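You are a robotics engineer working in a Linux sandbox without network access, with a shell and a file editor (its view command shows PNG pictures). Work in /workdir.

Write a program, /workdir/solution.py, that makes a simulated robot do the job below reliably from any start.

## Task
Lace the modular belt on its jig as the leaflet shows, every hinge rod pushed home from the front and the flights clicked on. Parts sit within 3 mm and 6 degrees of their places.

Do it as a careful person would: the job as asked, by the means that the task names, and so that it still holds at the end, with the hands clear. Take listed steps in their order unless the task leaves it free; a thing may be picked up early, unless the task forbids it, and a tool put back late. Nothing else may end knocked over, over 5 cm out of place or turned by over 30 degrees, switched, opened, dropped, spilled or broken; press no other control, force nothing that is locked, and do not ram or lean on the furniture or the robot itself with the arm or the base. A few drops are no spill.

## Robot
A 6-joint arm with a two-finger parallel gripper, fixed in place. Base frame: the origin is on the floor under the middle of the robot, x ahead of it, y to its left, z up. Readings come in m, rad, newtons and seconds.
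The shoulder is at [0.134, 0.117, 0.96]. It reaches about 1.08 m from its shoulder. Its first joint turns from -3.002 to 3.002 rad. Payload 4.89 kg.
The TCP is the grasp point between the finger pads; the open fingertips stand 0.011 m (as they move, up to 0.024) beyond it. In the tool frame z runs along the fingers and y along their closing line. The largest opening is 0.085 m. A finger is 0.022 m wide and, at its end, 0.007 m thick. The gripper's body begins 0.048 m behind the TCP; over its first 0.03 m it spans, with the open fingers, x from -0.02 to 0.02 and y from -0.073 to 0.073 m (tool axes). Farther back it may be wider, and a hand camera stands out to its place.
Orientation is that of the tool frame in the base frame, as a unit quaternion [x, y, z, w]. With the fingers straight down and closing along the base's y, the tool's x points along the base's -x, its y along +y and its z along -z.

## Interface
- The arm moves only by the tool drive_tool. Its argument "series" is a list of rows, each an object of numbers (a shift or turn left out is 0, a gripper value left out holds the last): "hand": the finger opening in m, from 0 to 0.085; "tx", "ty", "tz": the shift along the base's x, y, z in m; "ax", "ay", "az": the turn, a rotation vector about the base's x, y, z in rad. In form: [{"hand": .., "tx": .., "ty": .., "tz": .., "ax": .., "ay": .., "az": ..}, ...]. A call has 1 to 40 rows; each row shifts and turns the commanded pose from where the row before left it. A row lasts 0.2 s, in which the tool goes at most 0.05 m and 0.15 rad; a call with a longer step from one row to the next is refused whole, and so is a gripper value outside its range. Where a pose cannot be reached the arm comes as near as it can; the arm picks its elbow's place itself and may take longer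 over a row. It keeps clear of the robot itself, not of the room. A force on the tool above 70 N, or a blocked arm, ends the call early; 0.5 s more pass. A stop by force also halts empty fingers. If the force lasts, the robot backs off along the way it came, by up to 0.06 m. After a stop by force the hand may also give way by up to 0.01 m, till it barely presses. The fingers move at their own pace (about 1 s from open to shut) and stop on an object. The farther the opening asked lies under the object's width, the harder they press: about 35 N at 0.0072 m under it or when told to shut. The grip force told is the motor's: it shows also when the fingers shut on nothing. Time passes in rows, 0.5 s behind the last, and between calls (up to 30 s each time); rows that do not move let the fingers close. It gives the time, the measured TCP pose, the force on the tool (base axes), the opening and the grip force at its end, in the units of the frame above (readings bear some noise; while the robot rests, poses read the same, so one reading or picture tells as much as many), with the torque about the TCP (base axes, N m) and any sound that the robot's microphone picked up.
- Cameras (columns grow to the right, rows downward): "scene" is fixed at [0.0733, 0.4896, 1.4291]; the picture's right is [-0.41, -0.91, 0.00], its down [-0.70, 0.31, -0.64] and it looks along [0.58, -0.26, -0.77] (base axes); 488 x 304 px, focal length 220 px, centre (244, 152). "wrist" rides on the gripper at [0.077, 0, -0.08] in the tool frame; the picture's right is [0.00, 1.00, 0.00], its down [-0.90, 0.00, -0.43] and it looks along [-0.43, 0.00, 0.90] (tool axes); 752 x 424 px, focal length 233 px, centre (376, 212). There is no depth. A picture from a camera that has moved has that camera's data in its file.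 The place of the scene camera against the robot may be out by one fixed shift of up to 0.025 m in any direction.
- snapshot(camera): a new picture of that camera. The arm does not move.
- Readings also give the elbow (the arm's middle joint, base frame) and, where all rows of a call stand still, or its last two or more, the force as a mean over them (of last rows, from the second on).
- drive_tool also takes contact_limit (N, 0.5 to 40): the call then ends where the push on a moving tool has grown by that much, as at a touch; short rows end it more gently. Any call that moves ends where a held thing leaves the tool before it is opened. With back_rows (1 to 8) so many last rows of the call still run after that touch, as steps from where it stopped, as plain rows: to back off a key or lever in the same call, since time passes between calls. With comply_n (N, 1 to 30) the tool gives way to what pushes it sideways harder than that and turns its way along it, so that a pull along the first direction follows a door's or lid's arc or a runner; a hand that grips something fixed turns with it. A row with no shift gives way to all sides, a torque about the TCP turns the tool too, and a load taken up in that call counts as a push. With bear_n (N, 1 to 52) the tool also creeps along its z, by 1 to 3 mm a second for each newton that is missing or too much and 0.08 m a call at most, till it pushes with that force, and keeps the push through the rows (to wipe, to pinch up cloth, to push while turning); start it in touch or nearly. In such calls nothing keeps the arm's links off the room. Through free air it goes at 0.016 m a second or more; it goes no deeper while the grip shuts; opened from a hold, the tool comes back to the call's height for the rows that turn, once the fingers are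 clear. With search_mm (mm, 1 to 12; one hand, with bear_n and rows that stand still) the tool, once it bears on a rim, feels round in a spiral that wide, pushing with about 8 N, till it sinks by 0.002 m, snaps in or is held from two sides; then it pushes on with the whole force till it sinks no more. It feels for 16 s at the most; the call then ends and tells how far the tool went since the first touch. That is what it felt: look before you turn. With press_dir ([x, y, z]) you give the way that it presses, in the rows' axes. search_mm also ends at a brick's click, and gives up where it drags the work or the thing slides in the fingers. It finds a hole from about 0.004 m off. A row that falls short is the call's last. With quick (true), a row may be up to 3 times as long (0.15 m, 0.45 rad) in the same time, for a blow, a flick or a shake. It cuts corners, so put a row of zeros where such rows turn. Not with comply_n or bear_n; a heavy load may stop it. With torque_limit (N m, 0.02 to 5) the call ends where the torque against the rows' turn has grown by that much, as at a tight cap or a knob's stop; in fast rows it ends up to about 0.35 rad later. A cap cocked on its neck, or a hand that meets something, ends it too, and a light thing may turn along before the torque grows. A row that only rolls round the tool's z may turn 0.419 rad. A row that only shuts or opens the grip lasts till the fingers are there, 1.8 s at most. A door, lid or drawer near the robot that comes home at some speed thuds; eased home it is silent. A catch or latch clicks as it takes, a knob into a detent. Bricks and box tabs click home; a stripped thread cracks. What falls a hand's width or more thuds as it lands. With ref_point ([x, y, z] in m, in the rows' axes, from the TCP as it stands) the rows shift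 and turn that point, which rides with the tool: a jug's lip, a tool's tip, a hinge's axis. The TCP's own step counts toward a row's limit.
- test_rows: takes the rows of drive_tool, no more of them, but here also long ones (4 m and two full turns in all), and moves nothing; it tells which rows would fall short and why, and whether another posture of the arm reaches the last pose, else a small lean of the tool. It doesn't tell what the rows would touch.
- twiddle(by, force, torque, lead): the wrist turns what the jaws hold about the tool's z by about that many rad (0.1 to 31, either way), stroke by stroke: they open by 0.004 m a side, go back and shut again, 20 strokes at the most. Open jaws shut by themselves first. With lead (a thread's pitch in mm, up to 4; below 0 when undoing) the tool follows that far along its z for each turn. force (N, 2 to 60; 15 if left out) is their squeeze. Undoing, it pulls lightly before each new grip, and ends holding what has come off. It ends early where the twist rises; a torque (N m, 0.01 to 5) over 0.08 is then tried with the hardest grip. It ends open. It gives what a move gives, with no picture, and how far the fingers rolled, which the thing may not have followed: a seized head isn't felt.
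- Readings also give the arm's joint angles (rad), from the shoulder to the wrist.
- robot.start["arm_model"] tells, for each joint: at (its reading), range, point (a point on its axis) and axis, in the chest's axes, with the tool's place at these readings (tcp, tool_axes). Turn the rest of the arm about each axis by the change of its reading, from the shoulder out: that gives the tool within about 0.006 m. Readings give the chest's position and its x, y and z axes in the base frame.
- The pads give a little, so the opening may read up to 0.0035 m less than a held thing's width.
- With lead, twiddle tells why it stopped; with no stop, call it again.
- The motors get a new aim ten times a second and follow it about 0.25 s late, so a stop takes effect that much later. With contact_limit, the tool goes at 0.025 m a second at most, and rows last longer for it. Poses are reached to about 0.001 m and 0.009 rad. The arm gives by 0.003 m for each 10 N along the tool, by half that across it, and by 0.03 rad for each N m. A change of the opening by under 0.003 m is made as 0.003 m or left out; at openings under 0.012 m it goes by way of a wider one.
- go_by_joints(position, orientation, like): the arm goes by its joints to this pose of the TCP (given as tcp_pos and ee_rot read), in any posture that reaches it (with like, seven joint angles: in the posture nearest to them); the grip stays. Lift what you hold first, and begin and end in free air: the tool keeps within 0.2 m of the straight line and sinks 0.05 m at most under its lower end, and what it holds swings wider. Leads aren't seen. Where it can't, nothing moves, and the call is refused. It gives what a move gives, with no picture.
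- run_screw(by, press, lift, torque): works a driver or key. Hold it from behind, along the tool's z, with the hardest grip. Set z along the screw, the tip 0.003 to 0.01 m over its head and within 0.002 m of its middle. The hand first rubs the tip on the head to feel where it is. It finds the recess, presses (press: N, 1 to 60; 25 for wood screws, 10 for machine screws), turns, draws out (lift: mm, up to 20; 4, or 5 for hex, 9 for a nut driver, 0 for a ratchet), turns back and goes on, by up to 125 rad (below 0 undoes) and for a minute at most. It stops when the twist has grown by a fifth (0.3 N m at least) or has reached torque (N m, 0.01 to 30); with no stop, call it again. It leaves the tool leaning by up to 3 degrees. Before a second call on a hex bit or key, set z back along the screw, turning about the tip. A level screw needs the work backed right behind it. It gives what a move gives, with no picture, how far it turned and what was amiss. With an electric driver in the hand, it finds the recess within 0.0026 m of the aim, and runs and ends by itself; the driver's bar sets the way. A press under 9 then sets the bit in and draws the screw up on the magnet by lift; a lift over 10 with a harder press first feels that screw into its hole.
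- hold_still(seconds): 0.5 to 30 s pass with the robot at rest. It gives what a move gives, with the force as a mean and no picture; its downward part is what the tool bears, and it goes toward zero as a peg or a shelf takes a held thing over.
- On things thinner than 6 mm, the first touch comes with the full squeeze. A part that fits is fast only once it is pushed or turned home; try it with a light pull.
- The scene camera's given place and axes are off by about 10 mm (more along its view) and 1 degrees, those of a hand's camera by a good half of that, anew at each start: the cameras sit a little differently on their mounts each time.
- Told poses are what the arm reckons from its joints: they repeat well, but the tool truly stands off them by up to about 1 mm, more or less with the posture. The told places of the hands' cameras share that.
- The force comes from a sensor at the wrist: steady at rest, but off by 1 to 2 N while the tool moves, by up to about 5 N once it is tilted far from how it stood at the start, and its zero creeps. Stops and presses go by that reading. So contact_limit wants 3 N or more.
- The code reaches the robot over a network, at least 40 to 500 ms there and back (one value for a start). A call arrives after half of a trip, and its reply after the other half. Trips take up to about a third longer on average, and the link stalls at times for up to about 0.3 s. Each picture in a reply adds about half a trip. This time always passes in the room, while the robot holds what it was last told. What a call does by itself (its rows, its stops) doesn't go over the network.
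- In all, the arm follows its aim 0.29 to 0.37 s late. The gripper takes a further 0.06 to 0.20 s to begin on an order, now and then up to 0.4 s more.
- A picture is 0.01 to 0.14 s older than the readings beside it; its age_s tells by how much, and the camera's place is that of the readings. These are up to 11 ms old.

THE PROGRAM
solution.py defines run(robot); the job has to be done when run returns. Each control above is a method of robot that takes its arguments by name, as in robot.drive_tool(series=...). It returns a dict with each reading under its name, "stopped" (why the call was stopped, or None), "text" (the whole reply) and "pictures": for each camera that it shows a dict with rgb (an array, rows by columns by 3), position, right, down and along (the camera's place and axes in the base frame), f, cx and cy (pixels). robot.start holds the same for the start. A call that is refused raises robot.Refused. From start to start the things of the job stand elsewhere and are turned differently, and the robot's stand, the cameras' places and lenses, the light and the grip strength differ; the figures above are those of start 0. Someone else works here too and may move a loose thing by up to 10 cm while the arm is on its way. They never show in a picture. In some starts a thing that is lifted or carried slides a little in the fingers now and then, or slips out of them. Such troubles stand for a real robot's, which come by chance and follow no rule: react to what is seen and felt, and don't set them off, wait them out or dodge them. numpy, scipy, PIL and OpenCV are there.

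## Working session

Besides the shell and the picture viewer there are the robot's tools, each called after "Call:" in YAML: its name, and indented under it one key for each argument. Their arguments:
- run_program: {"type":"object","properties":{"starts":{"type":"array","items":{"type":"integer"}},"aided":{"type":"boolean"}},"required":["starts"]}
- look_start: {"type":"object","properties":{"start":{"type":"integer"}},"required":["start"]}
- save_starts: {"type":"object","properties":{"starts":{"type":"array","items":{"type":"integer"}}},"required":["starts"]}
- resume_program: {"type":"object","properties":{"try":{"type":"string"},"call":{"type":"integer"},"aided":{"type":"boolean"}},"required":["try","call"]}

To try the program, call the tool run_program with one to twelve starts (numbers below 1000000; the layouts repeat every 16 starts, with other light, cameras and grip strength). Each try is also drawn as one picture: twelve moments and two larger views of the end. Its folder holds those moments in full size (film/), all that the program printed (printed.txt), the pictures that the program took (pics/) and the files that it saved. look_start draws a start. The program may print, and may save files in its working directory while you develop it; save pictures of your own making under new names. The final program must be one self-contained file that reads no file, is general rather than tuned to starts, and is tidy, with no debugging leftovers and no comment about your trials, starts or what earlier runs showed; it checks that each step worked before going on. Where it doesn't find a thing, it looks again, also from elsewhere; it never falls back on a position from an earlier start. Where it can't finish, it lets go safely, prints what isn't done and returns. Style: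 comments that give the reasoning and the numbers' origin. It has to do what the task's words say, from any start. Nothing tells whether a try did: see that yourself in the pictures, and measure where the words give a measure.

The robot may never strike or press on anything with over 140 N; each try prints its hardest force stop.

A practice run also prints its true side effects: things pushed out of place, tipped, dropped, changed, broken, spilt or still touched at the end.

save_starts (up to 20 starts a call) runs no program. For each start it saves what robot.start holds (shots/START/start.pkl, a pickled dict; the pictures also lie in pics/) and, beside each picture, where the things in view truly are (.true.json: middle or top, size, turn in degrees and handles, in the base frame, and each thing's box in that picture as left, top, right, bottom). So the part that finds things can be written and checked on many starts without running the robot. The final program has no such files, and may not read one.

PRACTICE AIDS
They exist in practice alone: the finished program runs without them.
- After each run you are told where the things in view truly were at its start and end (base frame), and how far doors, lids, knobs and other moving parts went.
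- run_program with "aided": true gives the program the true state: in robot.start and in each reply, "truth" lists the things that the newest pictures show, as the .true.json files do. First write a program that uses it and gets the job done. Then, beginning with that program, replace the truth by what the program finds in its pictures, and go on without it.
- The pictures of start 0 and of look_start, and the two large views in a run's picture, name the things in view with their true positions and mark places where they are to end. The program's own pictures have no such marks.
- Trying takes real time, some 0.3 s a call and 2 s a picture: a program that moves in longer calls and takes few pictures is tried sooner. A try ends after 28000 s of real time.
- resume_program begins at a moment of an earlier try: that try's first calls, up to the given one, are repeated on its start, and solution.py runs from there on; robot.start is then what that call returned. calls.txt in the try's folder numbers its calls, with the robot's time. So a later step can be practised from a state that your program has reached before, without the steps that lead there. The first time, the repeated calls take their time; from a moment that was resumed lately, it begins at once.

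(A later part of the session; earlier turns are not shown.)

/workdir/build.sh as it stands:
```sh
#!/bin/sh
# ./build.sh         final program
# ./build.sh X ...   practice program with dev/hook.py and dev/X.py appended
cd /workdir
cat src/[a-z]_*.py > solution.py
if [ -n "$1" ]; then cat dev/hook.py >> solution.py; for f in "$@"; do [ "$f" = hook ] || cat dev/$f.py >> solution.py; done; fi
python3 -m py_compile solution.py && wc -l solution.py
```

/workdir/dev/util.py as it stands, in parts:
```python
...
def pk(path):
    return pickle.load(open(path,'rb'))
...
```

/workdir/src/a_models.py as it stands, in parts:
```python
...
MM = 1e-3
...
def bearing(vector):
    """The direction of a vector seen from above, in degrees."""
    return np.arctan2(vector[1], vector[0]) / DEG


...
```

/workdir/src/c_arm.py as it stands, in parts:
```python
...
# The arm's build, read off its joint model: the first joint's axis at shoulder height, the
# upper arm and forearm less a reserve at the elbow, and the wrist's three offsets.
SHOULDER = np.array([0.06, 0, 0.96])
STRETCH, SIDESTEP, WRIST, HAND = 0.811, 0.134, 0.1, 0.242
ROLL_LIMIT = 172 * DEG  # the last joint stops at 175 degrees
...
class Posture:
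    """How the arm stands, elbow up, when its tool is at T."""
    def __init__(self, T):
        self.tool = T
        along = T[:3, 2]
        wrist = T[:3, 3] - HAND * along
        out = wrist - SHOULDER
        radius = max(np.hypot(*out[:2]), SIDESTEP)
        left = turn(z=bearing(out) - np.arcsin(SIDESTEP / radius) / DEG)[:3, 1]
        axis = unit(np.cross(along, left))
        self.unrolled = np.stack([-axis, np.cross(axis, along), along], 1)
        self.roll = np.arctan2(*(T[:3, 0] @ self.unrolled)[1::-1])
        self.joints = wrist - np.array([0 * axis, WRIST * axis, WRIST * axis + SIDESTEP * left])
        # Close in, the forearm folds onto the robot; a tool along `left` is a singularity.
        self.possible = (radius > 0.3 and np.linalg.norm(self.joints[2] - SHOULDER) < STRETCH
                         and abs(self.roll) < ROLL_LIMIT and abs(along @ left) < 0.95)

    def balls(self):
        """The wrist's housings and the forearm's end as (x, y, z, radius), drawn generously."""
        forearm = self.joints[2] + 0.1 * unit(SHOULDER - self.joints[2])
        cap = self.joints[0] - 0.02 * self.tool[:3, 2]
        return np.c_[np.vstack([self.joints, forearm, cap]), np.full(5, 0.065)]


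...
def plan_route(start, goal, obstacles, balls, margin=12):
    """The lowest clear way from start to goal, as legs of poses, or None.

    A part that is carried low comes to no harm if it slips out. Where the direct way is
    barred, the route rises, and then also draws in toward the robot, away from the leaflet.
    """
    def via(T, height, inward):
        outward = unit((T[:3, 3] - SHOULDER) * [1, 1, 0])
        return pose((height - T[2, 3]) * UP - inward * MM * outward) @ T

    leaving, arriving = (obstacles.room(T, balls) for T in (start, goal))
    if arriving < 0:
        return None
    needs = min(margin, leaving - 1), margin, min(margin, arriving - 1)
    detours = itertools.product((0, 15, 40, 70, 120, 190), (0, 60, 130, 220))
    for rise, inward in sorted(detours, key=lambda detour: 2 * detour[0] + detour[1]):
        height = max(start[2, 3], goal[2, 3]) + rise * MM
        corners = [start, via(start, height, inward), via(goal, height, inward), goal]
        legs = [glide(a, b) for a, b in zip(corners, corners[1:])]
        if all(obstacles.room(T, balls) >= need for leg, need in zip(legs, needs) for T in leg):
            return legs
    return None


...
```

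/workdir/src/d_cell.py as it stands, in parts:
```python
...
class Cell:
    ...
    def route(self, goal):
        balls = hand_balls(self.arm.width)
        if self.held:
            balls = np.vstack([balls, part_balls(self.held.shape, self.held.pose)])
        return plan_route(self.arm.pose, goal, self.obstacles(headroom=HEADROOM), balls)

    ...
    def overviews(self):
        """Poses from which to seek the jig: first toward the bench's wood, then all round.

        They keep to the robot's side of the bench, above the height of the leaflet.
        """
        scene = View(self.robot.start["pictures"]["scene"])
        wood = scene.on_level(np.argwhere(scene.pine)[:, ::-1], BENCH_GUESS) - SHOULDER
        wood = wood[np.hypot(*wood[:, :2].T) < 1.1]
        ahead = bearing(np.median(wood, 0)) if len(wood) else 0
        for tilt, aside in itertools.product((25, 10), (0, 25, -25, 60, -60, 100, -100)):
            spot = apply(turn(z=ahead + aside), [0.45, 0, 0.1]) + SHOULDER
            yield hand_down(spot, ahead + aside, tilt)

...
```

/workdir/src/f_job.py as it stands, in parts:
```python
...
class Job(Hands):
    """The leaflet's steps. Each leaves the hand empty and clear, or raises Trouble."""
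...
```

```bash
cd /workdir && python3 - <<'E'
p='src/c_arm.py'; s=open(p).read()
old=s[s.index("        # Close in, the forearm folds"):s.index("    def balls(self)")]
new='''        reach = self.joints[2] - SHOULDER
        span = np.linalg.norm(reach)
        # Upper arm and forearm are about equally long. Leaning back by over 0.2 rad, the upper
        # arm meets the robot's body; a tool that points along `left` is a singularity.
        lean = np.arcsin(min(span / STRETCH, 1)) - np.arcsin(reach[2] / span)
        self.possible = (radius > 0.3 and span < STRETCH and lean > -0.27
                         and abs(self.roll) < ROLL_LIMIT and abs(along @ left) < 0.95)

'''
s=s.replace(old,new); open(p,'w').write(s)
import numpy as np
for r,z in ((0.296,0.34),(0.2,0.28),(0.38,0.34),(0.28,0.28),(0.22,0.14),(0.2,0.08)):
    d=np.hypot(r,z); print(r,z,np.pi/2-np.arctan2(z,r)-np.arccos((.425**2+d*d-.392**2)/(2*.425*d)), np.arcsin(d/.811)-np.arcsin(z/d))
E
```

```text
0.296 0.34 -0.21008299480797776 -0.26508461534909333
0.2 0.28 -0.4304130205781287 -0.5123775880140866
0.38 0.34 -0.006295007212181569 -0.049977661122367456
0.28 0.28 -0.20786278442405792 -0.27530201692006084
0.22 0.14 -0.12398340887244297 -0.23937491056871835
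0.2 0.08 0.03174211972270302 -0.11167377019439872
```

```bash
cd /workdir && python3 - <<'E'
p='src/c_arm.py'; s=open(p).read()
old=s[s.index("        reach = self.joints[2] - SHOULDER"):s.index("    def balls(self)")]
new='''        reach = self.joints[2] - SHOULDER
        span = np.linalg.norm(reach)
        bend = np.clip((UPPER_ARM ** 2 + span ** 2 - FOREARM ** 2) / (2 * UPPER_ARM * span), -1, 1)
        lean = np.arccos(reach[2] / span) - np.arccos(bend)
        # Stretched out, the elbow keeps a reserve; leaning back by 0.2 rad, the upper arm may
        # meet the robot's body; a tool that points along `left` is a singularity.
        self.possible = (radius > 0.3 and span < UPPER_ARM + FOREARM - 6 * MM and lean > -0.17
                         and abs(self.roll) < ROLL_LIMIT and abs(along @ left) < 0.95)

'''
s=s.replace(old,new)
s=s.replace('''upper arm and forearm less a reserve at the elbow, and the wrist's three offsets.''','''two long links, and the wrist's three offsets.''')
s=s.replace("STRETCH, SIDESTEP, WRIST, HAND = 0.811, 0.134, 0.1, 0.242","UPPER_ARM, FOREARM, SIDESTEP, WRIST, HAND = 0.425, 0.392, 0.134, 0.1, 0.242")
s=s.replace("detours = itertools.product((0, 15, 40, 70, 120, 190), (0, 60, 130, 220))","detours = itertools.product((0, 15, 40, 70, 120, 190), (0, 60, 130, 220, -100))")
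s=s.replace("2 * detour[0] + detour[1]","2 * detour[0] + abs(detour[1])")
open(p,'w').write(s)
p='src/d_cell.py'; s=open(p).read()
s=s.replace("[0.45, 0, 0.1]","[0.53, 0, 0.1]")
open(p,'w').write(s)
E
cat > dev/t3.py <<'E'
exec(open('/workdir/dev/off.py').read())
class R: pass
for s in range(16):
    r=R(); r.start=pk(f'/workdir/shots/{s}/start.pkl'); job=Job(r)
    out=[]
    for T in list(job.overviews())[:7]:
        legs=job.route(T); out.append(f'{bearing(T[:3,3]-SHOULDER):.0f}:'+('-' if legs is None else str(sum(map(len,legs)))))
    print(s,Posture(job.arm.pose).possible,out)
E
python3 dev/t3.py; ./build.sh hook
```

```text
0 False ['54:25', '79:-', '29:19', '114:-', '-6:10', '154:-', '-46:16']
1 True ['37:18', '62:17', '12:32', '97:17', '-23:-', '137:17', '-63:-']
2 True ['71:17', '96:17', '46:22', '131:17', '11:-', '171:28', '-29:-']
3 True ['54:10', '79:24', '29:7', '114:-', '-6:11', '154:-', '-46:29']
4 True ['19:18', '44:14', '-6:31', '79:14', '-41:-', '119:17', '-81:-']
5 True ['22:7', '47:7', '-3:12', '82:16', '-38:27', '122:-', '-78:-']
6 True ['56:11', '81:16', '31:15', '116:25', '-4:24', '156:-', '-44:-']
7 True ['73:17', '98:24', '48:8', '133:-', '13:9', '173:-', '-27:25']
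8 True ['47:12', '72:12', '22:20', '107:19', '-13:-', '147:-', '-53:-']
9 True ['25:29', '50:18', '0:-', '85:18', '-35:-', '125:18', '-75:-']
10 True ['37:15', '62:11', '12:21', '97:17', '-23:-', '137:-', '-63:-']
11 True ['63:24', '88:31', '38:11', '123:-', '3:6', '163:-', '-37:14']
12 True ['45:11', '70:11', '20:12', '105:23', '-15:27', '145:-', '-55:-']
13 True ['43:8', '68:15', '18:14', '103:24', '-17:23', '143:-', '-57:-']
14 True ['25:6', '50:9', '0:8', '85:25', '-35:24', '125:-', '-75:-']
15 True ['31:7', '56:11', '6:8', '91:27', '-29:17', '131:-', '-69:-']
1429 solution.py
```

Call:
run_program:
  starts: [1,2,3,4,5,6,7,8,9,10,11,15]
  aided: true

```text
start 1: the program ran to its end; ended at 754 s after 296 calls; force stops 0; side effects: none; picture: runs/013_start1/film.png
truly, at the start (base frame, m): plain belt module middle [0.168, 0.578, 0.747], turned 52.0 degrees; studded belt module middle [0.021, 0.718, 0.75], turned 150.0 degrees; plain belt module middle [0.31, 0.429, 0.747], turned 119.0 degrees; studded belt module middle [0.263, 0.737, 0.75], turned -145.0 degrees; plain belt module middle [0.367, 0.623, 0.747], turned 17.0 degrees; studded belt module middle [0.471, 0.538, 0.75], turned 53.0 degrees; plain belt module middle [0.307, 0.882, 0.747], turned 147.0 degrees; belt flight middle [0.546, 0.398, 0.758], turned -43.0 degrees; belt flight middle [0.638, 0.39, 0.758], turned -60.0 degrees; belt flight middle [0.649, 0.307, 0.758], turned -40.0 degrees
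truly, at the end (base frame, m): plain belt module middle [0.396, 0.481, 0.771], turned -45.0 degrees; studded belt module middle [0.424, 0.453, 0.774], turned -45.0 degrees; plain belt module middle [0.34, 0.537, 0.771], turned -45.0 degrees; studded belt module middle [0.368, 0.509, 0.774], turned -44.0 degrees; plain belt module middle [0.283, 0.594, 0.771], turned -44.0 degrees; studded belt module middle [0.311, 0.566, 0.774], turned -45.0 degrees; plain belt module middle [0.453, 0.424, 0.771], turned -44.0 degrees; hinge rod middle [0.292, 0.575, 0.77], turned -43.0 degrees; hinge rod middle [0.32, 0.547, 0.77], turned -45.0 degrees; hinge rod middle [0.349, 0.518, 0.77], turned -44.0 degrees; hinge rod middle [0.377, 0.491, 0.77], turned -46.0 degrees; hinge rod middle [0.406, 0.462, 0.77], turned -44.0 degrees; hinge rod middle [0.43, 0.43, 0.77], turned -44.0 degrees; belt flight middle [0.311, 0.566, 0.797], turned 134.0 degrees; belt flight middle [0.368, 0.509, 0.797], turned 135.0 degrees; belt flight middle [0.424, 0.453, 0.797], turned -45.0 degrees
.11 -0.02] slid 178/0.65 [ 0.66 -0.5  -0.19 -0.2  -1.57 -0.19] err [0.7  0.09 2.02] yaw 179.6 tilt 0
[270]     drive3  t=689.3 p=[-1.3 -0.3 43.7] F=[-0.2 -0.8 -0.2] w=56.1/35.9  
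[271]     drive22 {'contact_limit': 35} t=694.8 p=[-0.8  0.1 34. ] F=[ 0.1 -8.  29.3] w=56.1/36.2 heard: snap {'heard': 'snap'}
[272]     drive3  t=696.5 p=[-0.7  0.1 34.1] F=[-0.5 -1.8  3.4] w=56.1/36.5  
[272]     > let_go 0.068
[273]       drive3  t=698.9 p=[-0.7  0.1 33.6] F=[-0.1 -1.   0.1] w=68.3/0.0  
[274]       drive5  t=701.0 p=[-0.7  0.1 76.3] F=[ 0.1 -0.5 -0.4] w=68.3/0.1  
[275]   snap
[275] > fit_part 15
[275]   > pick flight q=0.91 at [342.   54.9  -5.7] yaw -219.9 tilt 1
[276]     drive40  t=710.9 p=[341.8  55.2  41.1] F=[ 0.1 -0.8  0.3] w=68.3/0.0  
[277]     drive3  t=712.6 p=[341.8  55.2  41.2] F=[ 0.4 -0.6  0.2] w=72.4/0.1  
[277]     > inspect flight q=0.91 at [342.   54.9  -5.7] yaw -219.9 tilt 1
[278]       snap
[278]       flight q=0.94 at [342.1  54.8  -5.8] yaw -219.9 tilt 1 err [ 0.15 -0.19  1.81] yaw -179.9 tilt 0
[279]     drive11 {'contact_limit': 5} t=716.7 p=[342.5  54.2  -1.6] F=[-0.1 -0.9  0.5] w=72.4/0.1  
[280]     drive3  t=718.9 p=[342.4  54.1  -1.7] F=[-0.2 -1.1  0.4] w=56.1/36.2  
[281]     drive5  t=721.0 p=[341.9  55.2  40.5] F=[ 0.1 -1.  -0.4] w=56.1/36.4  
[281]   > click_flight 15
[282]     drive13  t=724.7 p=[80.6  0.3 61.9] F=[ 0.3 -0.8 -0.1] w=56.1/36.7  
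[283]     snap
[283]     held: steady 242/0.88 [ 0.26  0.17 -0.02 -0.01 -0.08  0.02] slid 251/0.92 [ 0.64  0.45 -0.76  0.13 -1.22  0.12] err [0.05 0.2  1.34] yaw -179.8 tilt 1
[284]     drive3  t=727.1 p=[81.2 -0.3 44. ] F=[-0.  -0.4  0. ] w=56.1/36.5  
[285]     drive3  t=728.8 p=[80.1  0.1 44.8] F=[ 0.1 -1.  -0.2] w=56.1/36.5  
[286]     drive3  t=730.5 p=[80.1  0.1 44.8] F=[-0.  -0.8 -0.2] w=56.1/36.7  
[287]     drive23 {'contact_limit': 35} t=736.1 p=[80.5  0.1 33.4] F=[-1.2 -8.8 30.2] w=56.1/36.5 heard: snap {'heard': 'snap'}
[288]     drive3  t=737.8 p=[80.5  0.1 33.5] F=[-0.4 -2.1  3.4] w=56.1/36.3  
[288]     > let_go 0.068
[289]       drive3  t=739.8 p=[80.5  0.1 32.8] F=[-0.3 -0.4  0.2] w=68.3/0.1  
[290]       drive5  t=742.0 p=[80.9  0.1 75.3] F=[ 0.1 -0.9  0. ] w=68.3/0.0  
[291]   snap
[292] drive3  t=744.6 p=[80.9  0.1 75.2] F=[ 0.1 -0.9  0. ] w=85.3/0.0  
[293] drive17  t=749.2 p=[  0.  -39.6 110.5] F=[ 0.4 -0.8  0.4] w=85.3/0.0  
[294] snap
[295] drive11  t=753.2 p=[   0.3 -149.8  200. ] F=[ 0.1 -0.5 -0.1] w=85.3/0.0  
[296] snap
cpu 15.607140295 calls 296 pics 67

start 2: the program ran to its end; ended at 445 s after 232 calls; force stops 0; side effects: none; picture: runs/013_start2/film.png
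truly, at the start (base frame, m): plain belt module middle [0.29, 0.85, 0.747], turned 114.0 degrees; studded belt module middle [0.395, 0.532, 0.75], turned -151.0 degrees; plain belt module middle [0.311, 0.596, 0.747], turned -86.0 degrees; studded belt module middle [0.513, 0.697, 0.75], turned 179.0 degrees; plain belt module middle [0.527, 0.912, 0.747], turned -4.0 degrees; studded belt module middle [0.628, 0.617, 0.75], turned 114.0 degrees; plain belt module middle [0.344, 0.97, 0.747], turned -87.0 degrees; hinge rod middle [0.641, 0.374, 0.759], turned -71.0 degrees; hinge rod middle [0.674, 0.278, 0.759], turned -71.0 degrees; belt flight middle [0.781, 0.549, 0.758], turned -15.0 degrees; belt flight middle [0.698, 0.516, 0.758], turned -57.0 degrees; belt flight middle [0.815, 0.47, 0.758], turned -67.0 degrees
truly, at the end (base frame, m): plain belt module middle [0.481, 0.608, 0.771], turned -45.0 degrees; studded belt module middle [0.509, 0.58, 0.774], turned -45.0 degrees; plain belt module middle [0.425, 0.665, 0.771], turned -45.0 degrees; studded belt module middle [0.453, 0.636, 0.774], turned -45.0 degrees; plain belt module middle [0.527, 0.912, 0.747], turned -4.0 degrees; studded belt module middle [0.628, 0.617, 0.75], turned 114.0 degrees; plain belt module middle [0.344, 0.97, 0.747], turned -87.0 degrees; hinge rod middle [0.63, 0.406, 0.759], turned -71.0 degrees; hinge rod middle [0.641, 0.374, 0.759], turned -71.0 degrees; hinge rod middle [0.652, 0.342, 0.759], turned -71.0 degrees; hinge rod middle [0.663, 0.31, 0.759], turned -71.0 degrees; belt flight middle [0.698, 0.516, 0.758], turned -57.0 degrees; belt flight middle [0.815, 0.47, 0.758], turned -67.0 degrees
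 p=[-280.6  -30.7  149.9] F=[0.1 0.5 0.4] w=85.3/0.0  
[220]     snap
[221]     drive7  t=423.1 p=[-259.5  120.3  150.1] F=[ 1.1 -0.8  0. ] w=85.3/0.0  
[222]     snap
[223]     drive9  t=425.9 p=[-450.4    0.   150. ] F=[0.6 0.2 0.6] w=85.3/0.1  
[224]     snap
[225]     drive30  t=432.9 p=[ 399.6 -128.8  130.1] F=[-0.5  0.4  1.1] w=85.3/0.1  
[226]     snap
[227]     drive15  t=437.7 p=[130.4  40.7 109.7] F=[-0.2  0.2  0.5] w=85.3/0.0  
[228]     snap
[229]     drive10  t=441.6 p=[-140.1   39.9  110.2] F=[-0.   0.7  0.3] w=85.3/0.0  
[230]     snap
[231]     drive12  t=444.9 p=[-139.4 -149.8  149.6] F=[-0.4  0.6  0.2] w=85.3/0.0  
[232]     snap
[232]     plain module q=0.83 at [-392.7  158.9  -17.2] yaw -86.8 tilt 0
[232]     plain module q=0.81 at [-222.3  246.9  -17.2] yaw -3.6 tilt 0
[232]     studded module q=0.88 at [ 58.1 110.2 -13.5] yaw -246.5 tilt 1
[232]     flight q=0.91 at [178.7  88.6  -5.3] yaw -236.7 tilt 1
[232]     flight q=0.89 at [214.1 169.7  -5.4] yaw -194.7 tilt 0
[232]     flight q=0.84 at [293.2 138.5  -5.2] yaw -247.0 tilt 1
[232]     rod q=0.66 at [238.7 -52.5  -5.2] yaw -71.0 tilt 0
[232]     rod q=0.66 at [269.5 -67.3  -5.2] yaw -71.0 tilt 0
[232]     rod q=0.63 at [208.1 -37.7  -5.4] yaw -70.9 tilt 0
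[232]     rod q=0.60 at [299.7 -82.1  -5.3] yaw -70.9 tilt 0
[232]     rod q=0.58 at [330.1 -97.   -5.3] yaw -71.0 tilt 0
[232]     rod q=0.49 at [ 361.  -111.7   -5.3] yaw -70.7 tilt 0
[232] > fit_part 4
[232]   > pick plain module q=0.81 at [-222.3  246.9  -17.2] yaw -3.6 tilt 0
[232]     !! Trouble in pick : a plain module lies where the fingers cannot get at it
[232]   !! Trouble in fit_part : a plain module lies where the fingers cannot get at it
Traceback (most recent call last):
  File "solution.py", line 1426, in run
    _run(Spy(robot))
    ~~~~^^^^^^^^^^^^
  File "solution.py", line 1311, in run
    job.fit_part(index)
    ~~~~~~~~~~~~^^^^^^^
  File "solution.py", line 1390, in g
    out = f(self, *a, **k)
  File "solution.py", line 1284, in fit_part
    if self.pick(part):
       ~~~~~~~~~^^^^^^
  File "solution.py", line 1390, in g
    out = f(self, *a, **k)
  File "solution.py", line 1158, in pick
    grasp, direct = self.plan_grasp(part)
                    ~~~~~~~~~~~~~~~^^^^^^
  File "solution.py", line 1154, in plan_grasp
    raise Trouble(f"a {part.shape.name} lies where the fingers cannot get at it")
<run_path>.Trouble: a plain module lies where the fingers cannot get at it

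cpu 39.182473797 calls 232 pics 95

start 3: the program ran to its end; ended at 218 s after 108 calls; force stops 0; side effects: none; picture: runs/013_start3/film.png
truly, at the start (base frame, m): plain belt module middle [0.118, 0.527, 0.747], turned 37.0 degrees; studded belt module middle [0.266, 0.836, 0.75], turned 112.0 degrees; plain belt module middle [0.055, 0.707, 0.747], turned -54.0 degrees; studded belt module middle [0.121, 0.821, 0.75], turned 152.0 degrees; plain belt module middle [0.404, 0.585, 0.747], turned 173.0 degrees; studded belt module middle [0.205, 0.556, 0.75], turned -33.0 degrees; plain belt module middle [0.163, 0.672, 0.747], turned -178.0 degrees; hinge rod middle [0.53, 0.308, 0.759], turned -40.0 degrees; hinge rod middle [0.556, 0.286, 0.759], turned -40.0 degrees; hinge rod middle [0.582, 0.264, 0.759], turned -40.0 degrees; hinge rod middle [0.608, 0.242, 0.759], turned -40.0 degrees; hinge rod middle [0.634, 0.22, 0.759], turned -40.0 degrees; hinge rod middle [0.66, 0.198, 0.759], turned -40.0 degrees; belt flight middle [0.537, 0.42, 0.751], turned 58.0 degrees; belt flight middle [0.635, 0.349, 0.758], turned -54.0 degrees; belt flight middle [0.68, 0.295, 0.758], turned -46.0 degrees
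truly, at the end (base frame, m): studded belt module middle [0.267, 0.837, 0.75], turned 116.0 degrees; plain belt module middle [0.055, 0.707, 0.747], turned -54.0 degrees; studded belt module middle [0.121, 0.821, 0.75], turned 152.0 degrees; plain belt module middle [0.283, 0.594, 0.771], turned -45.0 degrees; studded belt module middle [0.312, 0.566, 0.774], turned -45.0 degrees; plain belt module middle [0.339, 0.538, 0.771], turned -45.0 degrees; hinge rod middle [0.53, 0.308, 0.759], turned -40.0 degrees; hinge rod middle [0.556, 0.286, 0.759], turned -40.0 degrees; hinge rod middle [0.582, 0.264, 0.759], turned -40.0 degrees; hinge rod middle [0.608, 0.242, 0.759], turned -40.0 degrees; hinge rod middle [0.634, 0.22, 0.759], turned -40.0 degrees; hinge rod middle [0.66, 0.198, 0.759], turned -40.0 degrees; belt flight middle [0.537, 0.42, 0.751], turned 58.0 degrees; belt flight middle [0.635, 0.349, 0.758], turned -54.0 degrees; belt flight middle [0.68, 0.295, 0.758], turned -46.0 degrees; leaflet middle [0.641, 0.673, 0.873], turned -30.0 degrees
0
[104]       snap
[104]       studded module q=0.91 at [-302.8  158.6  -13.6] yaw -247.7 tilt 1 err [ 0.58 -0.25  1.56] yaw 0.3 tilt 0
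[105]     drive11 {'contact_limit': 5} t=212.9 p=[-303.6  158.6   -2. ] F=[ 0.4  0.5 -0.3] w=72.4/0.1  
[106]     drive3  t=214.9 p=[-303.6  158.6   -1.9] F=[ 0.4  0.6 -0.1] w=56.0/42.6  
[107]     drive5  t=216.3 p=[-303.4  158.8   41.1] F=[ 0.8  1.2 -1.1] w=43.3/1.0 stopped in row 5: the held thing left the tool; the commanded pose is now the measured one {'stopped in row 5': 'the held thing left the tool; the commanded pose is now the measured one'}
[107]     !! Trouble in pick : a part slipped out of the fingers
[107]   !! Trouble in fit_part : a part slipped out of the fingers
[107] > recover
[108]   drive4  t=217.8 p=[-303.4  158.7   61.4] F=[ 1.   0.8 -0.7] w=0.0/34.9  
[108]   > put_down
[108]     !! Trouble in put_down : there is no room to put a studded module down
[108]   !! Trouble in recover : there is no room to put a studded module down
Traceback (most recent call last):
  File "solution.py", line 1311, in run
    job.fit_part(index)
    ~~~~~~~~~~~~^^^^^^^
  File "solution.py", line 1390, in g
    out = f(self, *a, **k)
  File "solution.py", line 1284, in fit_part
    if self.pick(part):
       ~~~~~~~~~^^^^^^
  File "solution.py", line 1390, in g
    out = f(self, *a, **k)
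  File "solution.py", line 1181, in pick
    self.arm.move(raised(grasp.tool, HOVER))
    ~~~~~~~~~~~~~^^^^^^^^^^^^^^^^^^^^^^^^^^^
  File "solution.py", line 798, in move
    if not self.drive(rows_between(self.pose, goal, 20) + self.REST):
           ~~~~~~~~~~^^^^^^^^^^^^^^^^^^^^^^^^^^^^^^^^^^^^^^^^^^^^^^^
  File "solution.py", line 774, in drive
    raise Trouble("a part slipped out of the fingers")
<run_path>.Trouble: a part slipped out of the fingers

During handling of the above exception, another exception occurred:

Traceback (most recent call last):
  File "solution.py", line 1426, in run
    _run(Spy(robot))
    ~~~~^^^^^^^^^^^^
  File "solution.py", line 1316, in run
    job.recover()
    ~~~~~~~~~~~^^
  File "solution.py", line 1390, in g
    out = f(self, *a, **k)
  File "solution.py", line 1294, in recover
    self.put_down()
    ~~~~~~~~~~~~~^^
  File "solution.py", line 1390, in g
    out = f(self, *a, **k)
  File "solution.py", line 1218, in put_down
    raise Trouble(f"there is no room to put a {held.shape.name} down")
<run_path>.Trouble: there is no room to put a studded module down

cpu 10.512859969 calls 108 pics 31

start 4: the program ran to its end; ended at 482 s after 253 calls; force stops 0; side effects: none; picture: runs/013_start4/film.png
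truly, at the start (base frame, m): plain belt module middle [0.425, 0.628, 0.747], turned 70.0 degrees; studded belt module middle [0.237, 0.526, 0.75], turned 165.0 degrees; plain belt module middle [0.309, 0.649, 0.747], turned -76.0 degrees; studded belt module middle [0.297, 0.459, 0.75], turned -35.0 degrees; plain belt module middle [0.63, 0.512, 0.747], turned 145.0 degrees; studded belt module middle [0.134, 0.759, 0.75], turned 25.0 degrees; plain belt module middle [0.517, 0.82, 0.747], turned -42.0 degrees; hinge rod middle [0.558, 0.222, 0.759], turned -56.0 degrees; hinge rod middle [0.577, 0.194, 0.759], turned -56.0 degrees; hinge rod middle [0.596, 0.166, 0.759], turned -56.0 degrees; hinge rod middle [0.615, 0.138, 0.759], turned -56.0 degrees; hinge rod middle [0.634, 0.11, 0.759], turned -56.0 degrees; hinge rod middle [0.653, 0.081, 0.759], turned -56.0 degrees; belt flight middle [0.682, 0.332, 0.758], turned -81.0 degrees; belt flight middle [0.752, 0.396, 0.758], turned -43.0 degrees; belt flight middle [0.864, 0.267, 0.758], turned -17.0 degrees
truly, at the end (base frame, m): plain belt module middle [0.446, 0.431, 0.771], turned -45.0 degrees; studded belt module middle [0.53, 0.347, 0.774], turned -45.0 degrees; plain belt module middle [0.558, 0.319, 0.771], turned -45.0 degrees; studded belt module middle [0.474, 0.403, 0.774], turned -45.0 degrees; plain belt module middle [0.502, 0.374, 0.771], turned -46.0 degrees; studded belt module middle [0.602, 0.273, 0.756], turned -45.0 degrees; plain belt module middle [0.517, 0.82, 0.747], turned -42.0 degrees; hinge rod middle [0.558, 0.222, 0.759], turned -56.0 degrees; hinge rod middle [0.577, 0.194, 0.759], turned -56.0 degrees; hinge rod middle [0.596, 0.166, 0.759], turned -56.0 degrees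; hinge rod middle [0.615, 0.138, 0.759], turned -56.0 degrees; hinge rod middle [0.634, 0.11, 0.759], turned -56.0 degrees; hinge rod middle [0.653, 0.081, 0.759], turned -56.0 degrees; belt flight middle [0.682, 0.332, 0.758], turned -81.0 degrees; belt flight middle [0.752, 0.396, 0.758], turned -43.0 degrees; belt flight middle [0.864, 0.267, 0.758], turned -17.0 degrees
d q=0.79 at [107.6 -67.9  -5.4] yaw -56.1 tilt 0
[229]     rod q=0.79 at [140.8 -74.2  -5.5] yaw -56.2 tilt 0
[229] > fit_part 6
[229]   !! Trouble in fit_part : no plain module is to be seen
[229] > recover
[230]   snap
[231]   drive5  t=441.6 p=[-139.5 -150.2  192.8] F=[-0.7  0.4 -0.6] w=85.3/0.0  
[231]   > take_stock
[232]     drive11  t=444.5 p=[ -0.1 -49.7 149.8] F=[-0.3  0.3  0.2] w=85.3/0.0  
[233]     snap
[234]     drive13  t=448.3 p=[260.  -60.4 139.7] F=[-0.6  0.4  0. ] w=85.3/0.1  
[235]     snap
[236]     drive11  t=451.8 p=[239.6 120.  150.3] F=[ 0.  -1.6 -1.1] w=85.3/0.0  
[237]     snap
[238]     drive12  t=455.3 p=[  0.  109.7 150.5] F=[ 0.2 -1.3 -1. ] w=85.3/0.0  
[239]     snap
[240]     drive14  t=459.1 p=[-280.7  -30.4  149.6] F=[ 0.1 -0.1 -0.2] w=85.3/0.1  
[241]     snap
[242]     drive7  t=461.4 p=[-259.7  119.9  149.8] F=[-0.1 -2.3 -1.5] w=85.3/0.1  
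[243]     snap
[244]     drive9  t=464.1 p=[-450.5    0.6  150.3] F=[ 0.4 -1.3 -0.5] w=85.3/0.1  
[245]     snap
[246]     drive30  t=470.9 p=[ 399.8 -130.4  130.1] F=[-0.4 -0.1 -0.1] w=85.3/0.0  
[247]     snap
[248]     drive15  t=475.0 p=[130.2  39.3 110. ] F=[-0.4 -0.4 -0.3] w=85.3/0.0  
[249]     snap
[250]     drive10  t=478.4 p=[-140.3   40.4  110.3] F=[-0.1 -0.  -0.5] w=85.3/0.1  
[251]     snap
[252]     drive12  t=481.6 p=[-139.9 -149.9  149.7] F=[-0.2  0.1  0. ] w=85.3/0.0  
[253]     snap
[253]     flight q=0.91 at [117.2  97.4  -5.4] yaw -261.2 tilt 1
[253]     flight q=0.85 at [292.  179.5  -5.9] yaw -197.2 tilt 0
[253]     flight q=0.85 at [121.4 191.6  -5.8] yaw -223.0 tilt 0
[253]     rod q=0.84 at [240.8 -94.1  -5.6] yaw -56.2 tilt 0
[253]     rod q=0.82 at [173.9 -81.   -5.6] yaw -56.0 tilt 0
[253]     rod q=0.81 at [ 274.1 -100.3   -5.7] yaw -56.1 tilt 0
[253]     rod q=0.81 at [207.4 -87.3  -5.7] yaw -56.1 tilt 0
[253]     rod q=0.80 at [140.6 -73.7  -5.6] yaw -56.2 tilt 0
[253]     rod q=0.77 at [107.4 -67.7  -5.5] yaw -56.2 tilt 0
[253] > fit_part 6
[253]   !! Trouble in fit_part : no plain module is to be seen
Traceback (most recent call last):
  File "solution.py", line 1426, in run
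    _run(Spy(robot))
    ~~~~^^^^^^^^^^^^
  File "solution.py", line 1311, in run
    job.fit_part(index)
    ~~~~~~~~~~~~^^^^^^^
  File "solution.py", line 1390, in g
    out = f(self, *a, **k)
  File "solution.py", line 1281, in fit_part
    raise Trouble(f"no {shape.name} is to be seen")
<run_path>.Trouble: no plain module is to be seen

cpu 24.405664731999998 calls 253 pics 99

start 5: the program ran to its end; ended at 669 s after 295 calls; force stops 0; side effects: none; picture: runs/013_start5/film.png
truly, at the start (base frame, m): plain belt module middle [0.432, 0.711, 0.747], turned 44.0 degrees; studded belt module middle [0.264, 0.701, 0.75], turned -4.0 degrees; plain belt module middle [0.56, 0.658, 0.747], turned -19.0 degrees; studded belt module middle [0.449, 0.423, 0.75], turned 162.0 degrees; plain belt module middle [0.367, 0.486, 0.747], turned 42.0 degrees; studded belt module middle [0.193, 0.821, 0.75], turned 85.0 degrees; plain belt module middle [0.389, 0.84, 0.747], turned -80.0 degrees; hinge rod middle [0.705, 0.308, 0.759], turned -80.0 degrees; hinge rod middle [0.711, 0.274, 0.759], turned -80.0 degrees; hinge rod middle [0.717, 0.241, 0.759], turned -80.0 degrees; hinge rod middle [0.723, 0.207, 0.759], turned -80.0 degrees; hinge rod middle [0.729, 0.174, 0.759], turned -80.0 degrees; hinge rod middle [0.735, 0.141, 0.759], turned -80.0 degrees; belt flight middle [0.706, 0.51, 0.758], turned -20.0 degrees; belt flight middle [0.78, 0.454, 0.758], turned -23.0 degrees; belt flight middle [0.88, 0.41, 0.758], turned -13.0 degrees
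truly, at the end (base frame, m): plain belt module middle [0.424, 0.594, 0.771], turned -44.0 degrees; studded belt module middle [0.509, 0.509, 0.774], turned -45.0 degrees; plain belt module middle [0.537, 0.481, 0.771], turned -44.0 degrees; studded belt module middle [0.453, 0.566, 0.774], turned -44.0 degrees; plain belt module middle [0.481, 0.538, 0.771], turned -44.0 degrees; studded belt module middle [0.566, 0.453, 0.774], turned -44.0 degrees; plain belt module middle [0.594, 0.425, 0.771], turned -46.0 degrees; hinge rod middle [0.434, 0.575, 0.77], turned -45.0 degrees; hinge rod middle [0.462, 0.547, 0.77], turned -44.0 degrees; hinge rod middle [0.49, 0.519, 0.77], turned -44.0 degrees; hinge rod middle [0.518, 0.491, 0.77], turned -45.0 degrees; hinge rod middle [0.547, 0.462, 0.77], turned -43.0 degrees; hinge rod middle [0.575, 0.434, 0.77], turned -45.0 degrees; belt flight middle [0.453, 0.566, 0.797], turned -45.0 degrees; belt flight middle [0.509, 0.509, 0.797], turned -45.0 degrees; belt flight middle [0.566, 0.453, 0.797], turned -45.0 degrees
ct_limit': 5} t=610.0 p=[330.  191.2  -0.3] F=[ 1.4  0.8 -0.5] w=72.4/0.0  
[269]     drive3  t=612.2 p=[330.6 190.4   0.2] F=[ 1.6  1.3 -0.6] w=56.1/33.2  
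[270]     drive5  t=614.2 p=[330.8 190.7  42.6] F=[ 0.9  1.3 -1.2] w=56.1/33.8  
[270]   > put_down
[271]     drive10  t=617.2 p=[317.7 180.2  46.1] F=[ 1.7  1.4 -0.9] w=56.1/33.1  
[272]     drive24 {'contact_limit': 4} t=623.0 p=[317.9 180.4   0.2] F=[1.5 0.5 1.7] w=56.1/33.7  
[272]     > let_go 0.0681
[273]       drive3  t=624.9 p=[317.4 179.8  -1.7] F=[ 1.8  1.6 -0.9] w=68.3/0.2  
[274]       drive5  t=626.9 p=[317.5 180.1  40.8] F=[ 1.9  1.6 -1.5] w=68.3/0.1  
[274]   > pick flight q=1.00 at [320.  180.   -5.5] yaw -225.0 tilt 0
[275]     drive5  t=628.8 p=[320.2 180.2  41.3] F=[0.3 0.7 0.6] w=68.3/0.1  
[276]     drive3  t=630.4 p=[320.2 180.2  41.3] F=[0.4 0.8 0.4] w=72.4/0.0  
[276]     > inspect flight q=1.00 at [320.  180.   -5.5] yaw -225.0 tilt 0
[277]       snap
[277]       flight q=0.93 at [319.9 180.   -5.2] yaw -225.2 tilt 1 err [-0.22  1.    3.23] yaw 179.8 tilt 0
[278]     drive11 {'contact_limit': 5} t=634.2 p=[319.8 180.1  -1.8] F=[0.6 0.4 0.5] w=72.4/0.0  
[279]     drive3  t=636.2 p=[320.  180.1  -0.8] F=[0.5 0.9 3.6] w=56.1/33.2  
[280]     drive5  t=638.1 p=[319.9 180.1  40. ] F=[ 0.3 -0.  -0.2] w=56.1/33.5  
[280]   > click_flight 15
[281]     drive14  t=641.8 p=[80.2 -0.1 61.6] F=[0.4 0.4 0.4] w=56.1/33.3  
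[282]     snap
[282]     held: steady 256/0.93 [-0.38 -0.27  0.08  0.1   0.18 -0.14] slid 258/0.94 [-0.88 -0.34  0.79  0.04  0.86 -0.13] err [-0.13  0.66  2.24] yaw 180.0 tilt 0
[283]     drive3  t=643.9 p=[79.5  0.6 45.3] F=[ 0.6 -0.1  0.3] w=56.1/33.1  
[284]     drive3  t=645.5 p=[79.9 -0.2 45.4] F=[0.7 0.6 0.5] w=56.1/33.5  
[285]     drive3  t=647.1 p=[79.2  0.5 44.1] F=[ 0.4  0.3 -0.4] w=56.1/33.1  
[286]     drive22 {'contact_limit': 35} t=652.4 p=[79.2  0.3 37.5] F=[-1.6 -8.7 32.3] w=56.1/33.8 heard: snap {'heard': 'snap'}
[287]     drive3  t=653.9 p=[79.3  0.3 37.6] F=[0.4 0.4 0.5] w=56.1/33.3  
[287]     > let_go 0.068
[288]       drive3  t=655.8 p=[79.3  0.3 37.6] F=[ 0.3 -0.   0.2] w=68.0/0.1  
[289]       drive5  t=657.7 p=[79.4  0.2 80.1] F=[ 0.6  0.7 -0.4] w=68.0/0.1  
[290]   snap
[291] drive3  t=660.4 p=[79.3  0.3 80.1] F=[ 0.4  0.9 -0.5] w=85.3/0.0  
[292] drive18  t=665.0 p=[  0.2 -39.7 110.3] F=[0.4 0.7 0.3] w=85.3/0.2  
[293] snap
[294] drive11  t=668.6 p=[  -0.2 -150.4  199.4] F=[0.2 1.1 0.4] w=85.3/0.1  
[295] snap
cpu 13.080344168 calls 295 pics 66

start 6: the program ran to its end; ended at 173 s after 80 calls; force stops 0; side effects: none; picture: runs/013_start6/film.png
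truly, at the start (base frame, m): plain belt module middle [0.274, 0.873, 0.747], turned 146.0 degrees; studded belt module middle [0.343, 0.445, 0.75], turned 178.0 degrees; plain belt module middle [0.093, 0.864, 0.747], turned -172.0 degrees; studded belt module middle [0.236, 0.538, 0.75], turned -142.0 degrees; plain belt module middle [0.501, 0.647, 0.747], turned 69.0 degrees; studded belt module middle [0.169, 0.582, 0.75], turned 136.0 degrees; plain belt module middle [0.269, 0.72, 0.747], turned 77.0 degrees; hinge rod middle [0.627, 0.31, 0.759], turned -80.0 degrees; hinge rod middle [0.633, 0.277, 0.759], turned -80.0 degrees; hinge rod middle [0.639, 0.244, 0.759], turned -80.0 degrees; hinge rod middle [0.645, 0.21, 0.759], turned -80.0 degrees; hinge rod middle [0.651, 0.177, 0.759], turned -80.0 degrees; belt flight middle [0.699, 0.495, 0.747], turned 21.0 degrees; belt flight middle [0.761, 0.407, 0.758], turned -37.0 degrees; belt flight middle [0.804, 0.354, 0.758], turned -46.0 degrees; rod rest middle [0.647, 0.228, 0.75], turned -80.0 degrees
truly, at the end (base frame, m): plain belt module middle [0.274, 0.873, 0.747], turned 146.0 degrees; studded belt module middle [0.382, 0.566, 0.774], turned -45.0 degrees; plain belt module middle [0.093, 0.864, 0.747], turned -172.0 degrees; studded belt module middle [0.227, 0.545, 0.75], turned -159.0 degrees; plain belt module middle [0.41, 0.537, 0.771], turned -45.0 degrees; studded belt module middle [0.169, 0.582, 0.75], turned 136.0 degrees; plain belt module middle [0.353, 0.594, 0.771], turned -45.0 degrees; hinge rod middle [0.627, 0.31, 0.759], turned -80.0 degrees; hinge rod middle [0.633, 0.277, 0.759], turned -80.0 degrees; belt flight middle [0.699, 0.495, 0.747], turned 21.0 degrees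; belt flight middle [0.761, 0.407, 0.758], turned -37.0 degrees; belt flight middle [0.804, 0.354, 0.758], turned -46.0 degrees
 -142.4 tilt 0
[76]       snap
[76]       studded module q=0.92 at [-163.9 -122.8  -13.9] yaw -142.3 tilt 0 err [-0.47 -0.26  0.93] yaw -0.3 tilt 0
[77]     drive11 {'contact_limit': 5} t=167.8 p=[-164.1 -123.    -2.5] F=[-0.3  0.  -0.1] w=72.5/0.0  
[78]     drive3  t=169.8 p=[-163.9 -123.2   -1.9] F=[-0.3 -0.1  0.4] w=56.2/36.0  
[79]     drive5  t=171.5 p=[-164.3 -122.5   41.5] F=[-0.2  0.2 -0.5] w=39.8/1.1 stopped in row 5: the held thing left the tool; the commanded pose is now the measured one {'stopped in row 5': 'the held thing left the tool; the commanded pose is now the measured one'}
[79]     !! Trouble in pick : a part slipped out of the fingers
[79]   !! Trouble in fit_part : a part slipped out of the fingers
[79] > recover
[80]   drive4  t=173.3 p=[-164.2 -122.7   61.7] F=[-0.1  0.1 -0.3] w=0.0/28.8  
[80]   > put_down
[80]     !! Trouble in put_down : there is no room to put a studded module down
[80]   !! Trouble in recover : there is no room to put a studded module down
Traceback (most recent call last):
  File "solution.py", line 1311, in run
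    job.fit_part(index)
    ~~~~~~~~~~~~^^^^^^^
  File "solution.py", line 1390, in g
    out = f(self, *a, **k)
  File "solution.py", line 1284, in fit_part
    if self.pick(part):
       ~~~~~~~~~^^^^^^
  File "solution.py", line 1390, in g
    out = f(self, *a, **k)
  File "solution.py", line 1181, in pick
    self.arm.move(raised(grasp.tool, HOVER))
    ~~~~~~~~~~~~~^^^^^^^^^^^^^^^^^^^^^^^^^^^
  File "solution.py", line 798, in move
    if not self.drive(rows_between(self.pose, goal, 20) + self.REST):
           ~~~~~~~~~~^^^^^^^^^^^^^^^^^^^^^^^^^^^^^^^^^^^^^^^^^^^^^^^
  File "solution.py", line 774, in drive
    raise Trouble("a part slipped out of the fingers")
<run_path>.Trouble: a part slipped out of the fingers

During handling of the above exception, another exception occurred:

Traceback (most recent call last):
  File "solution.py", line 1426, in run
    _run(Spy(robot))
    ~~~~^^^^^^^^^^^^
  File "solution.py", line 1316, in run
    job.recover()
    ~~~~~~~~~~~^^
  File "solution.py", line 1390, in g
    out = f(self, *a, **k)
  File "solution.py", line 1294, in recover
    self.put_down()
    ~~~~~~~~~~~~~^^
  File "solution.py", line 1390, in g
    out = f(self, *a, **k)
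  File "solution.py", line 1218, in put_down
    raise Trouble(f"there is no room to put a {held.shape.name} down")
<run_path>.Trouble: there is no room to put a studded module down

cpu 7.035211597 calls 80 pics 25

start 7: the program ran to its end; ended at 549 s after 280 calls; force stops 0; side effects: none; picture: runs/013_start7/film.png
truly, at the start (base frame, m): plain belt module middle [0.436, 0.52, 0.747], turned 81.0 degrees; studded belt module middle [0.241, 0.888, 0.75], turned -99.0 degrees; plain belt module middle [0.136, 0.932, 0.747], turned 42.0 degrees; studded belt module middle [0.275, 0.736, 0.75], turned 59.0 degrees; plain belt module middle [0.466, 0.744, 0.747], turned -124.0 degrees; studded belt module middle [0.398, 0.845, 0.75], turned 119.0 degrees; plain belt module middle [0.147, 0.741, 0.747], turned -110.0 degrees; hinge rod middle [0.524, 0.377, 0.759], turned -54.0 degrees; hinge rod middle [0.544, 0.349, 0.759], turned -54.0 degrees; hinge rod middle [0.564, 0.322, 0.759], turned -54.0 degrees; hinge rod middle [0.584, 0.294, 0.759], turned -54.0 degrees; hinge rod middle [0.604, 0.267, 0.759], turned -54.0 degrees; hinge rod middle [0.624, 0.239, 0.759], turned -54.0 degrees; belt flight middle [0.642, 0.538, 0.751], turned 45.0 degrees; belt flight middle [0.691, 0.372, 0.758], turned -35.0 degrees; belt flight middle [0.781, 0.482, 0.758], turned -19.0 degrees
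truly, at the end (base frame, m): plain belt module middle [0.445, 0.643, 0.771], turned -45.0 degrees; studded belt module middle [0.53, 0.559, 0.774], turned -45.0 degrees; plain belt module middle [0.136, 0.932, 0.747], turned 42.0 degrees; studded belt module middle [0.418, 0.672, 0.774], turned -45.0 degrees; plain belt module middle [0.389, 0.7, 0.771], turned -45.0 degrees; studded belt module middle [0.474, 0.615, 0.774], turned -46.0 degrees; plain belt module middle [0.502, 0.587, 0.771], turned -45.0 degrees; hinge rod middle [0.524, 0.377, 0.759], turned -54.0 degrees; hinge rod middle [0.544, 0.349, 0.759], turned -54.0 degrees; hinge rod middle [0.564, 0.322, 0.759], turned -54.0 degrees; hinge rod middle [0.584, 0.294, 0.759], turned -54.0 degrees; hinge rod middle [0.604, 0.267, 0.759], turned -54.0 degrees; hinge rod middle [0.624, 0.239, 0.759], turned -54.0 degrees; belt flight middle [0.642, 0.538, 0.751], turned 45.0 degrees; belt flight middle [0.691, 0.372, 0.758], turned -35.0 degrees; belt flight middle [0.781, 0.482, 0.758], turned -19.0 degrees
513.6 p=[240.3 119.5 150.4] F=[ 0.8 -1.6 -0.2] w=82.5/0.0  
[261]     snap
[262]     drive9  t=516.5 p=[  0.2 110.  150. ] F=[ 0.1 -1.1  0.3] w=82.5/0.1  
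[263]     snap
[264]     drive11  t=519.8 p=[-279.9  -29.2  150.1] F=[ 0.4  0.1 -0.6] w=82.5/0.1  
[265]     snap
[266]     drive7  t=522.1 p=[-259.7  120.   150.1] F=[-0.4 -1.3 -0.1] w=82.5/0.1  
[267]     snap
[268]     drive9  t=524.8 p=[-450.     0.1  149.8] F=[-0.4  0.1 -0.8] w=82.5/0.1  
[269]     snap
[270]     drive30  t=531.8 p=[ 400.2 -129.3  129.6] F=[-0.4 -0.8 -0.7] w=82.5/0.0  
[271]     snap
[272]     drive15  t=535.9 p=[130.   40.5 110.1] F=[-0.6 -0.8  0.2] w=82.5/0.0  
[273]     snap
[274]     drive10  t=539.1 p=[-139.8   39.6  109.9] F=[-0.2 -0.6  0.1] w=82.5/0.0  
[275]     snap
[276]     drive12  t=542.4 p=[-140.1 -149.3  150. ] F=[-0.6 -0.4 -0.4] w=82.5/0.0  
[277]     snap
[277]     plain module q=0.62 at [-463.2  -14.9  -17.7] yaw 42.3 tilt 1
[277]     flight q=0.87 at [172.3  64.9 -16.4] yaw -72.9 tilt 104
[277]     flight q=0.85 at [311.5 123.2  -5.3] yaw -198.7 tilt 1
[277]     flight q=0.78 at [325.8 -19.5  -5.1] yaw -214.6 tilt 0
[277] > fit_part 6
[277]   > pick plain module q=0.62 at [-463.2  -14.9  -17.7] yaw 42.3 tilt 1
[278]     drive18  t=547.5 p=[-464.1  -18.3   42.6] F=[-0.7 -0.8  0.4] w=82.5/0.1  
[279]     drive3  t=549.2 p=[-464.2  -18.2   42.6] F=[-0.2 -1.2  0.2] w=72.5/0.0  
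[279]     > inspect plain module q=0.62 at [-463.2  -14.9  -17.7] yaw 42.3 tilt 1
[280]       snap
[280]       !! Trouble in inspect : a plain module is no longer where it was
[280]     !! Trouble in pick : a plain module is no longer where it was
[280]   !! Trouble in fit_part : a plain module is no longer where it was
Traceback (most recent call last):
  File "solution.py", line 1426, in run
    _run(Spy(robot))
    ~~~~^^^^^^^^^^^^
  File "solution.py", line 1311, in run
    job.fit_part(index)
    ~~~~~~~~~~~~^^^^^^^
  File "solution.py", line 1390, in g
    out = f(self, *a, **k)
  File "solution.py", line 1284, in fit_part
    if self.pick(part):
       ~~~~~~~~~^^^^^^
  File "solution.py", line 1390, in g
    out = f(self, *a, **k)
  File "solution.py", line 1163, in pick
    self.inspect(part)
    ~~~~~~~~~~~~^^^^^^
  File "solution.py", line 1390, in g
    out = f(self, *a, **k)
  File "solution.py", line 1032, in inspect
    raise Trouble(f"a {part.shape.name} is no longer where it was")
<run_path>.Trouble: a plain module is no longer where it was

cpu 30.486196257 calls 280 pics 107

start 8: the program ran to its end; ended at 328 s after 177 calls; force stops 0; side effects: none; picture: runs/013_start8/film.png
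truly, at the start (base frame, m): plain belt module middle [0.523, 0.671, 0.747], turned 168.0 degrees; studded belt module middle [0.428, 0.944, 0.75], turned -23.0 degrees; plain belt module middle [0.277, 0.612, 0.747], turned 50.0 degrees; studded belt module middle [0.166, 0.748, 0.75], turned -35.0 degrees; plain belt module middle [0.406, 0.451, 0.747], turned -47.0 degrees; studded belt module middle [0.339, 0.548, 0.75], turned 37.0 degrees; plain belt module middle [0.342, 0.898, 0.747], turned -126.0 degrees; hinge rod middle [0.524, 0.368, 0.759], turned -43.0 degrees; hinge rod middle [0.548, 0.345, 0.759], turned -43.0 degrees; hinge rod middle [0.573, 0.322, 0.759], turned -43.0 degrees; hinge rod middle [0.598, 0.298, 0.759], turned -43.0 degrees; hinge rod middle [0.622, 0.275, 0.759], turned -43.0 degrees; hinge rod middle [0.647, 0.251, 0.759], turned -43.0 degrees; belt flight middle [0.571, 0.435, 0.758], turned -20.0 degrees; belt flight middle [0.656, 0.392, 0.758], turned -52.0 degrees; belt flight middle [0.802, 0.466, 0.758], turned -61.0 degrees
truly, at the end (base frame, m): plain belt module middle [0.41, 0.608, 0.771], turned -45.0 degrees; studded belt module middle [0.428, 0.944, 0.75], turned -23.0 degrees; plain belt module middle [0.354, 0.665, 0.771], turned -45.0 degrees; studded belt module middle [0.438, 0.58, 0.774], turned -46.0 degrees; plain belt module middle [0.466, 0.551, 0.771], turned -45.0 degrees; studded belt module middle [0.382, 0.636, 0.774], turned -45.0 degrees; plain belt module middle [0.342, 0.898, 0.747], turned -126.0 degrees; belt flight middle [0.656, 0.392, 0.758], turned -52.0 degrees; belt flight middle [0.802, 0.466, 0.758], turned -61.0 degrees; leaflet middle [0.673, 0.78, 0.873], turned -41.0 degrees
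 it
[163] > recover
[164]   snap
[165]   drive5  t=305.9 p=[-260.1  119.8  193. ] F=[ 0.1 -0.4  0. ] w=85.1/0.0  
[165]   > take_stock
[166]     drive15  t=309.7 p=[  0.1 -50.6 149.7] F=[0.1 0.3 0.5] w=85.1/0.0  
[167]     snap
[168]     drive13  t=313.7 p=[260.6 -59.2 139.9] F=[ 0.2 -0.1  0.3] w=85.1/0.0  
[169]     snap
[170]     drive11  t=318.0 p=[239.1 120.5 150.1] F=[ 0.5 -0.6 -0.1] w=85.1/0.1  
[171]     snap
[172]     drive9  t=320.9 p=[  0.5 109.5 150.4] F=[ 0.8 -0.2 -0.2] w=85.1/0.1  
[173]     snap
[174]     drive14  t=324.7 p=[-279.9  -29.6  149.6] F=[ 0.6 -0.3 -0.4] w=85.1/0.1  
[175]     snap
[176]     drive10  t=327.7 p=[-259.8  120.4  150.1] F=[-0.1 -0.4  0. ] w=85.1/0.0  
[177]     snap
[177]     plain module q=0.86 at [-292.9  156.8  -17. ] yaw -125.9 tilt 0
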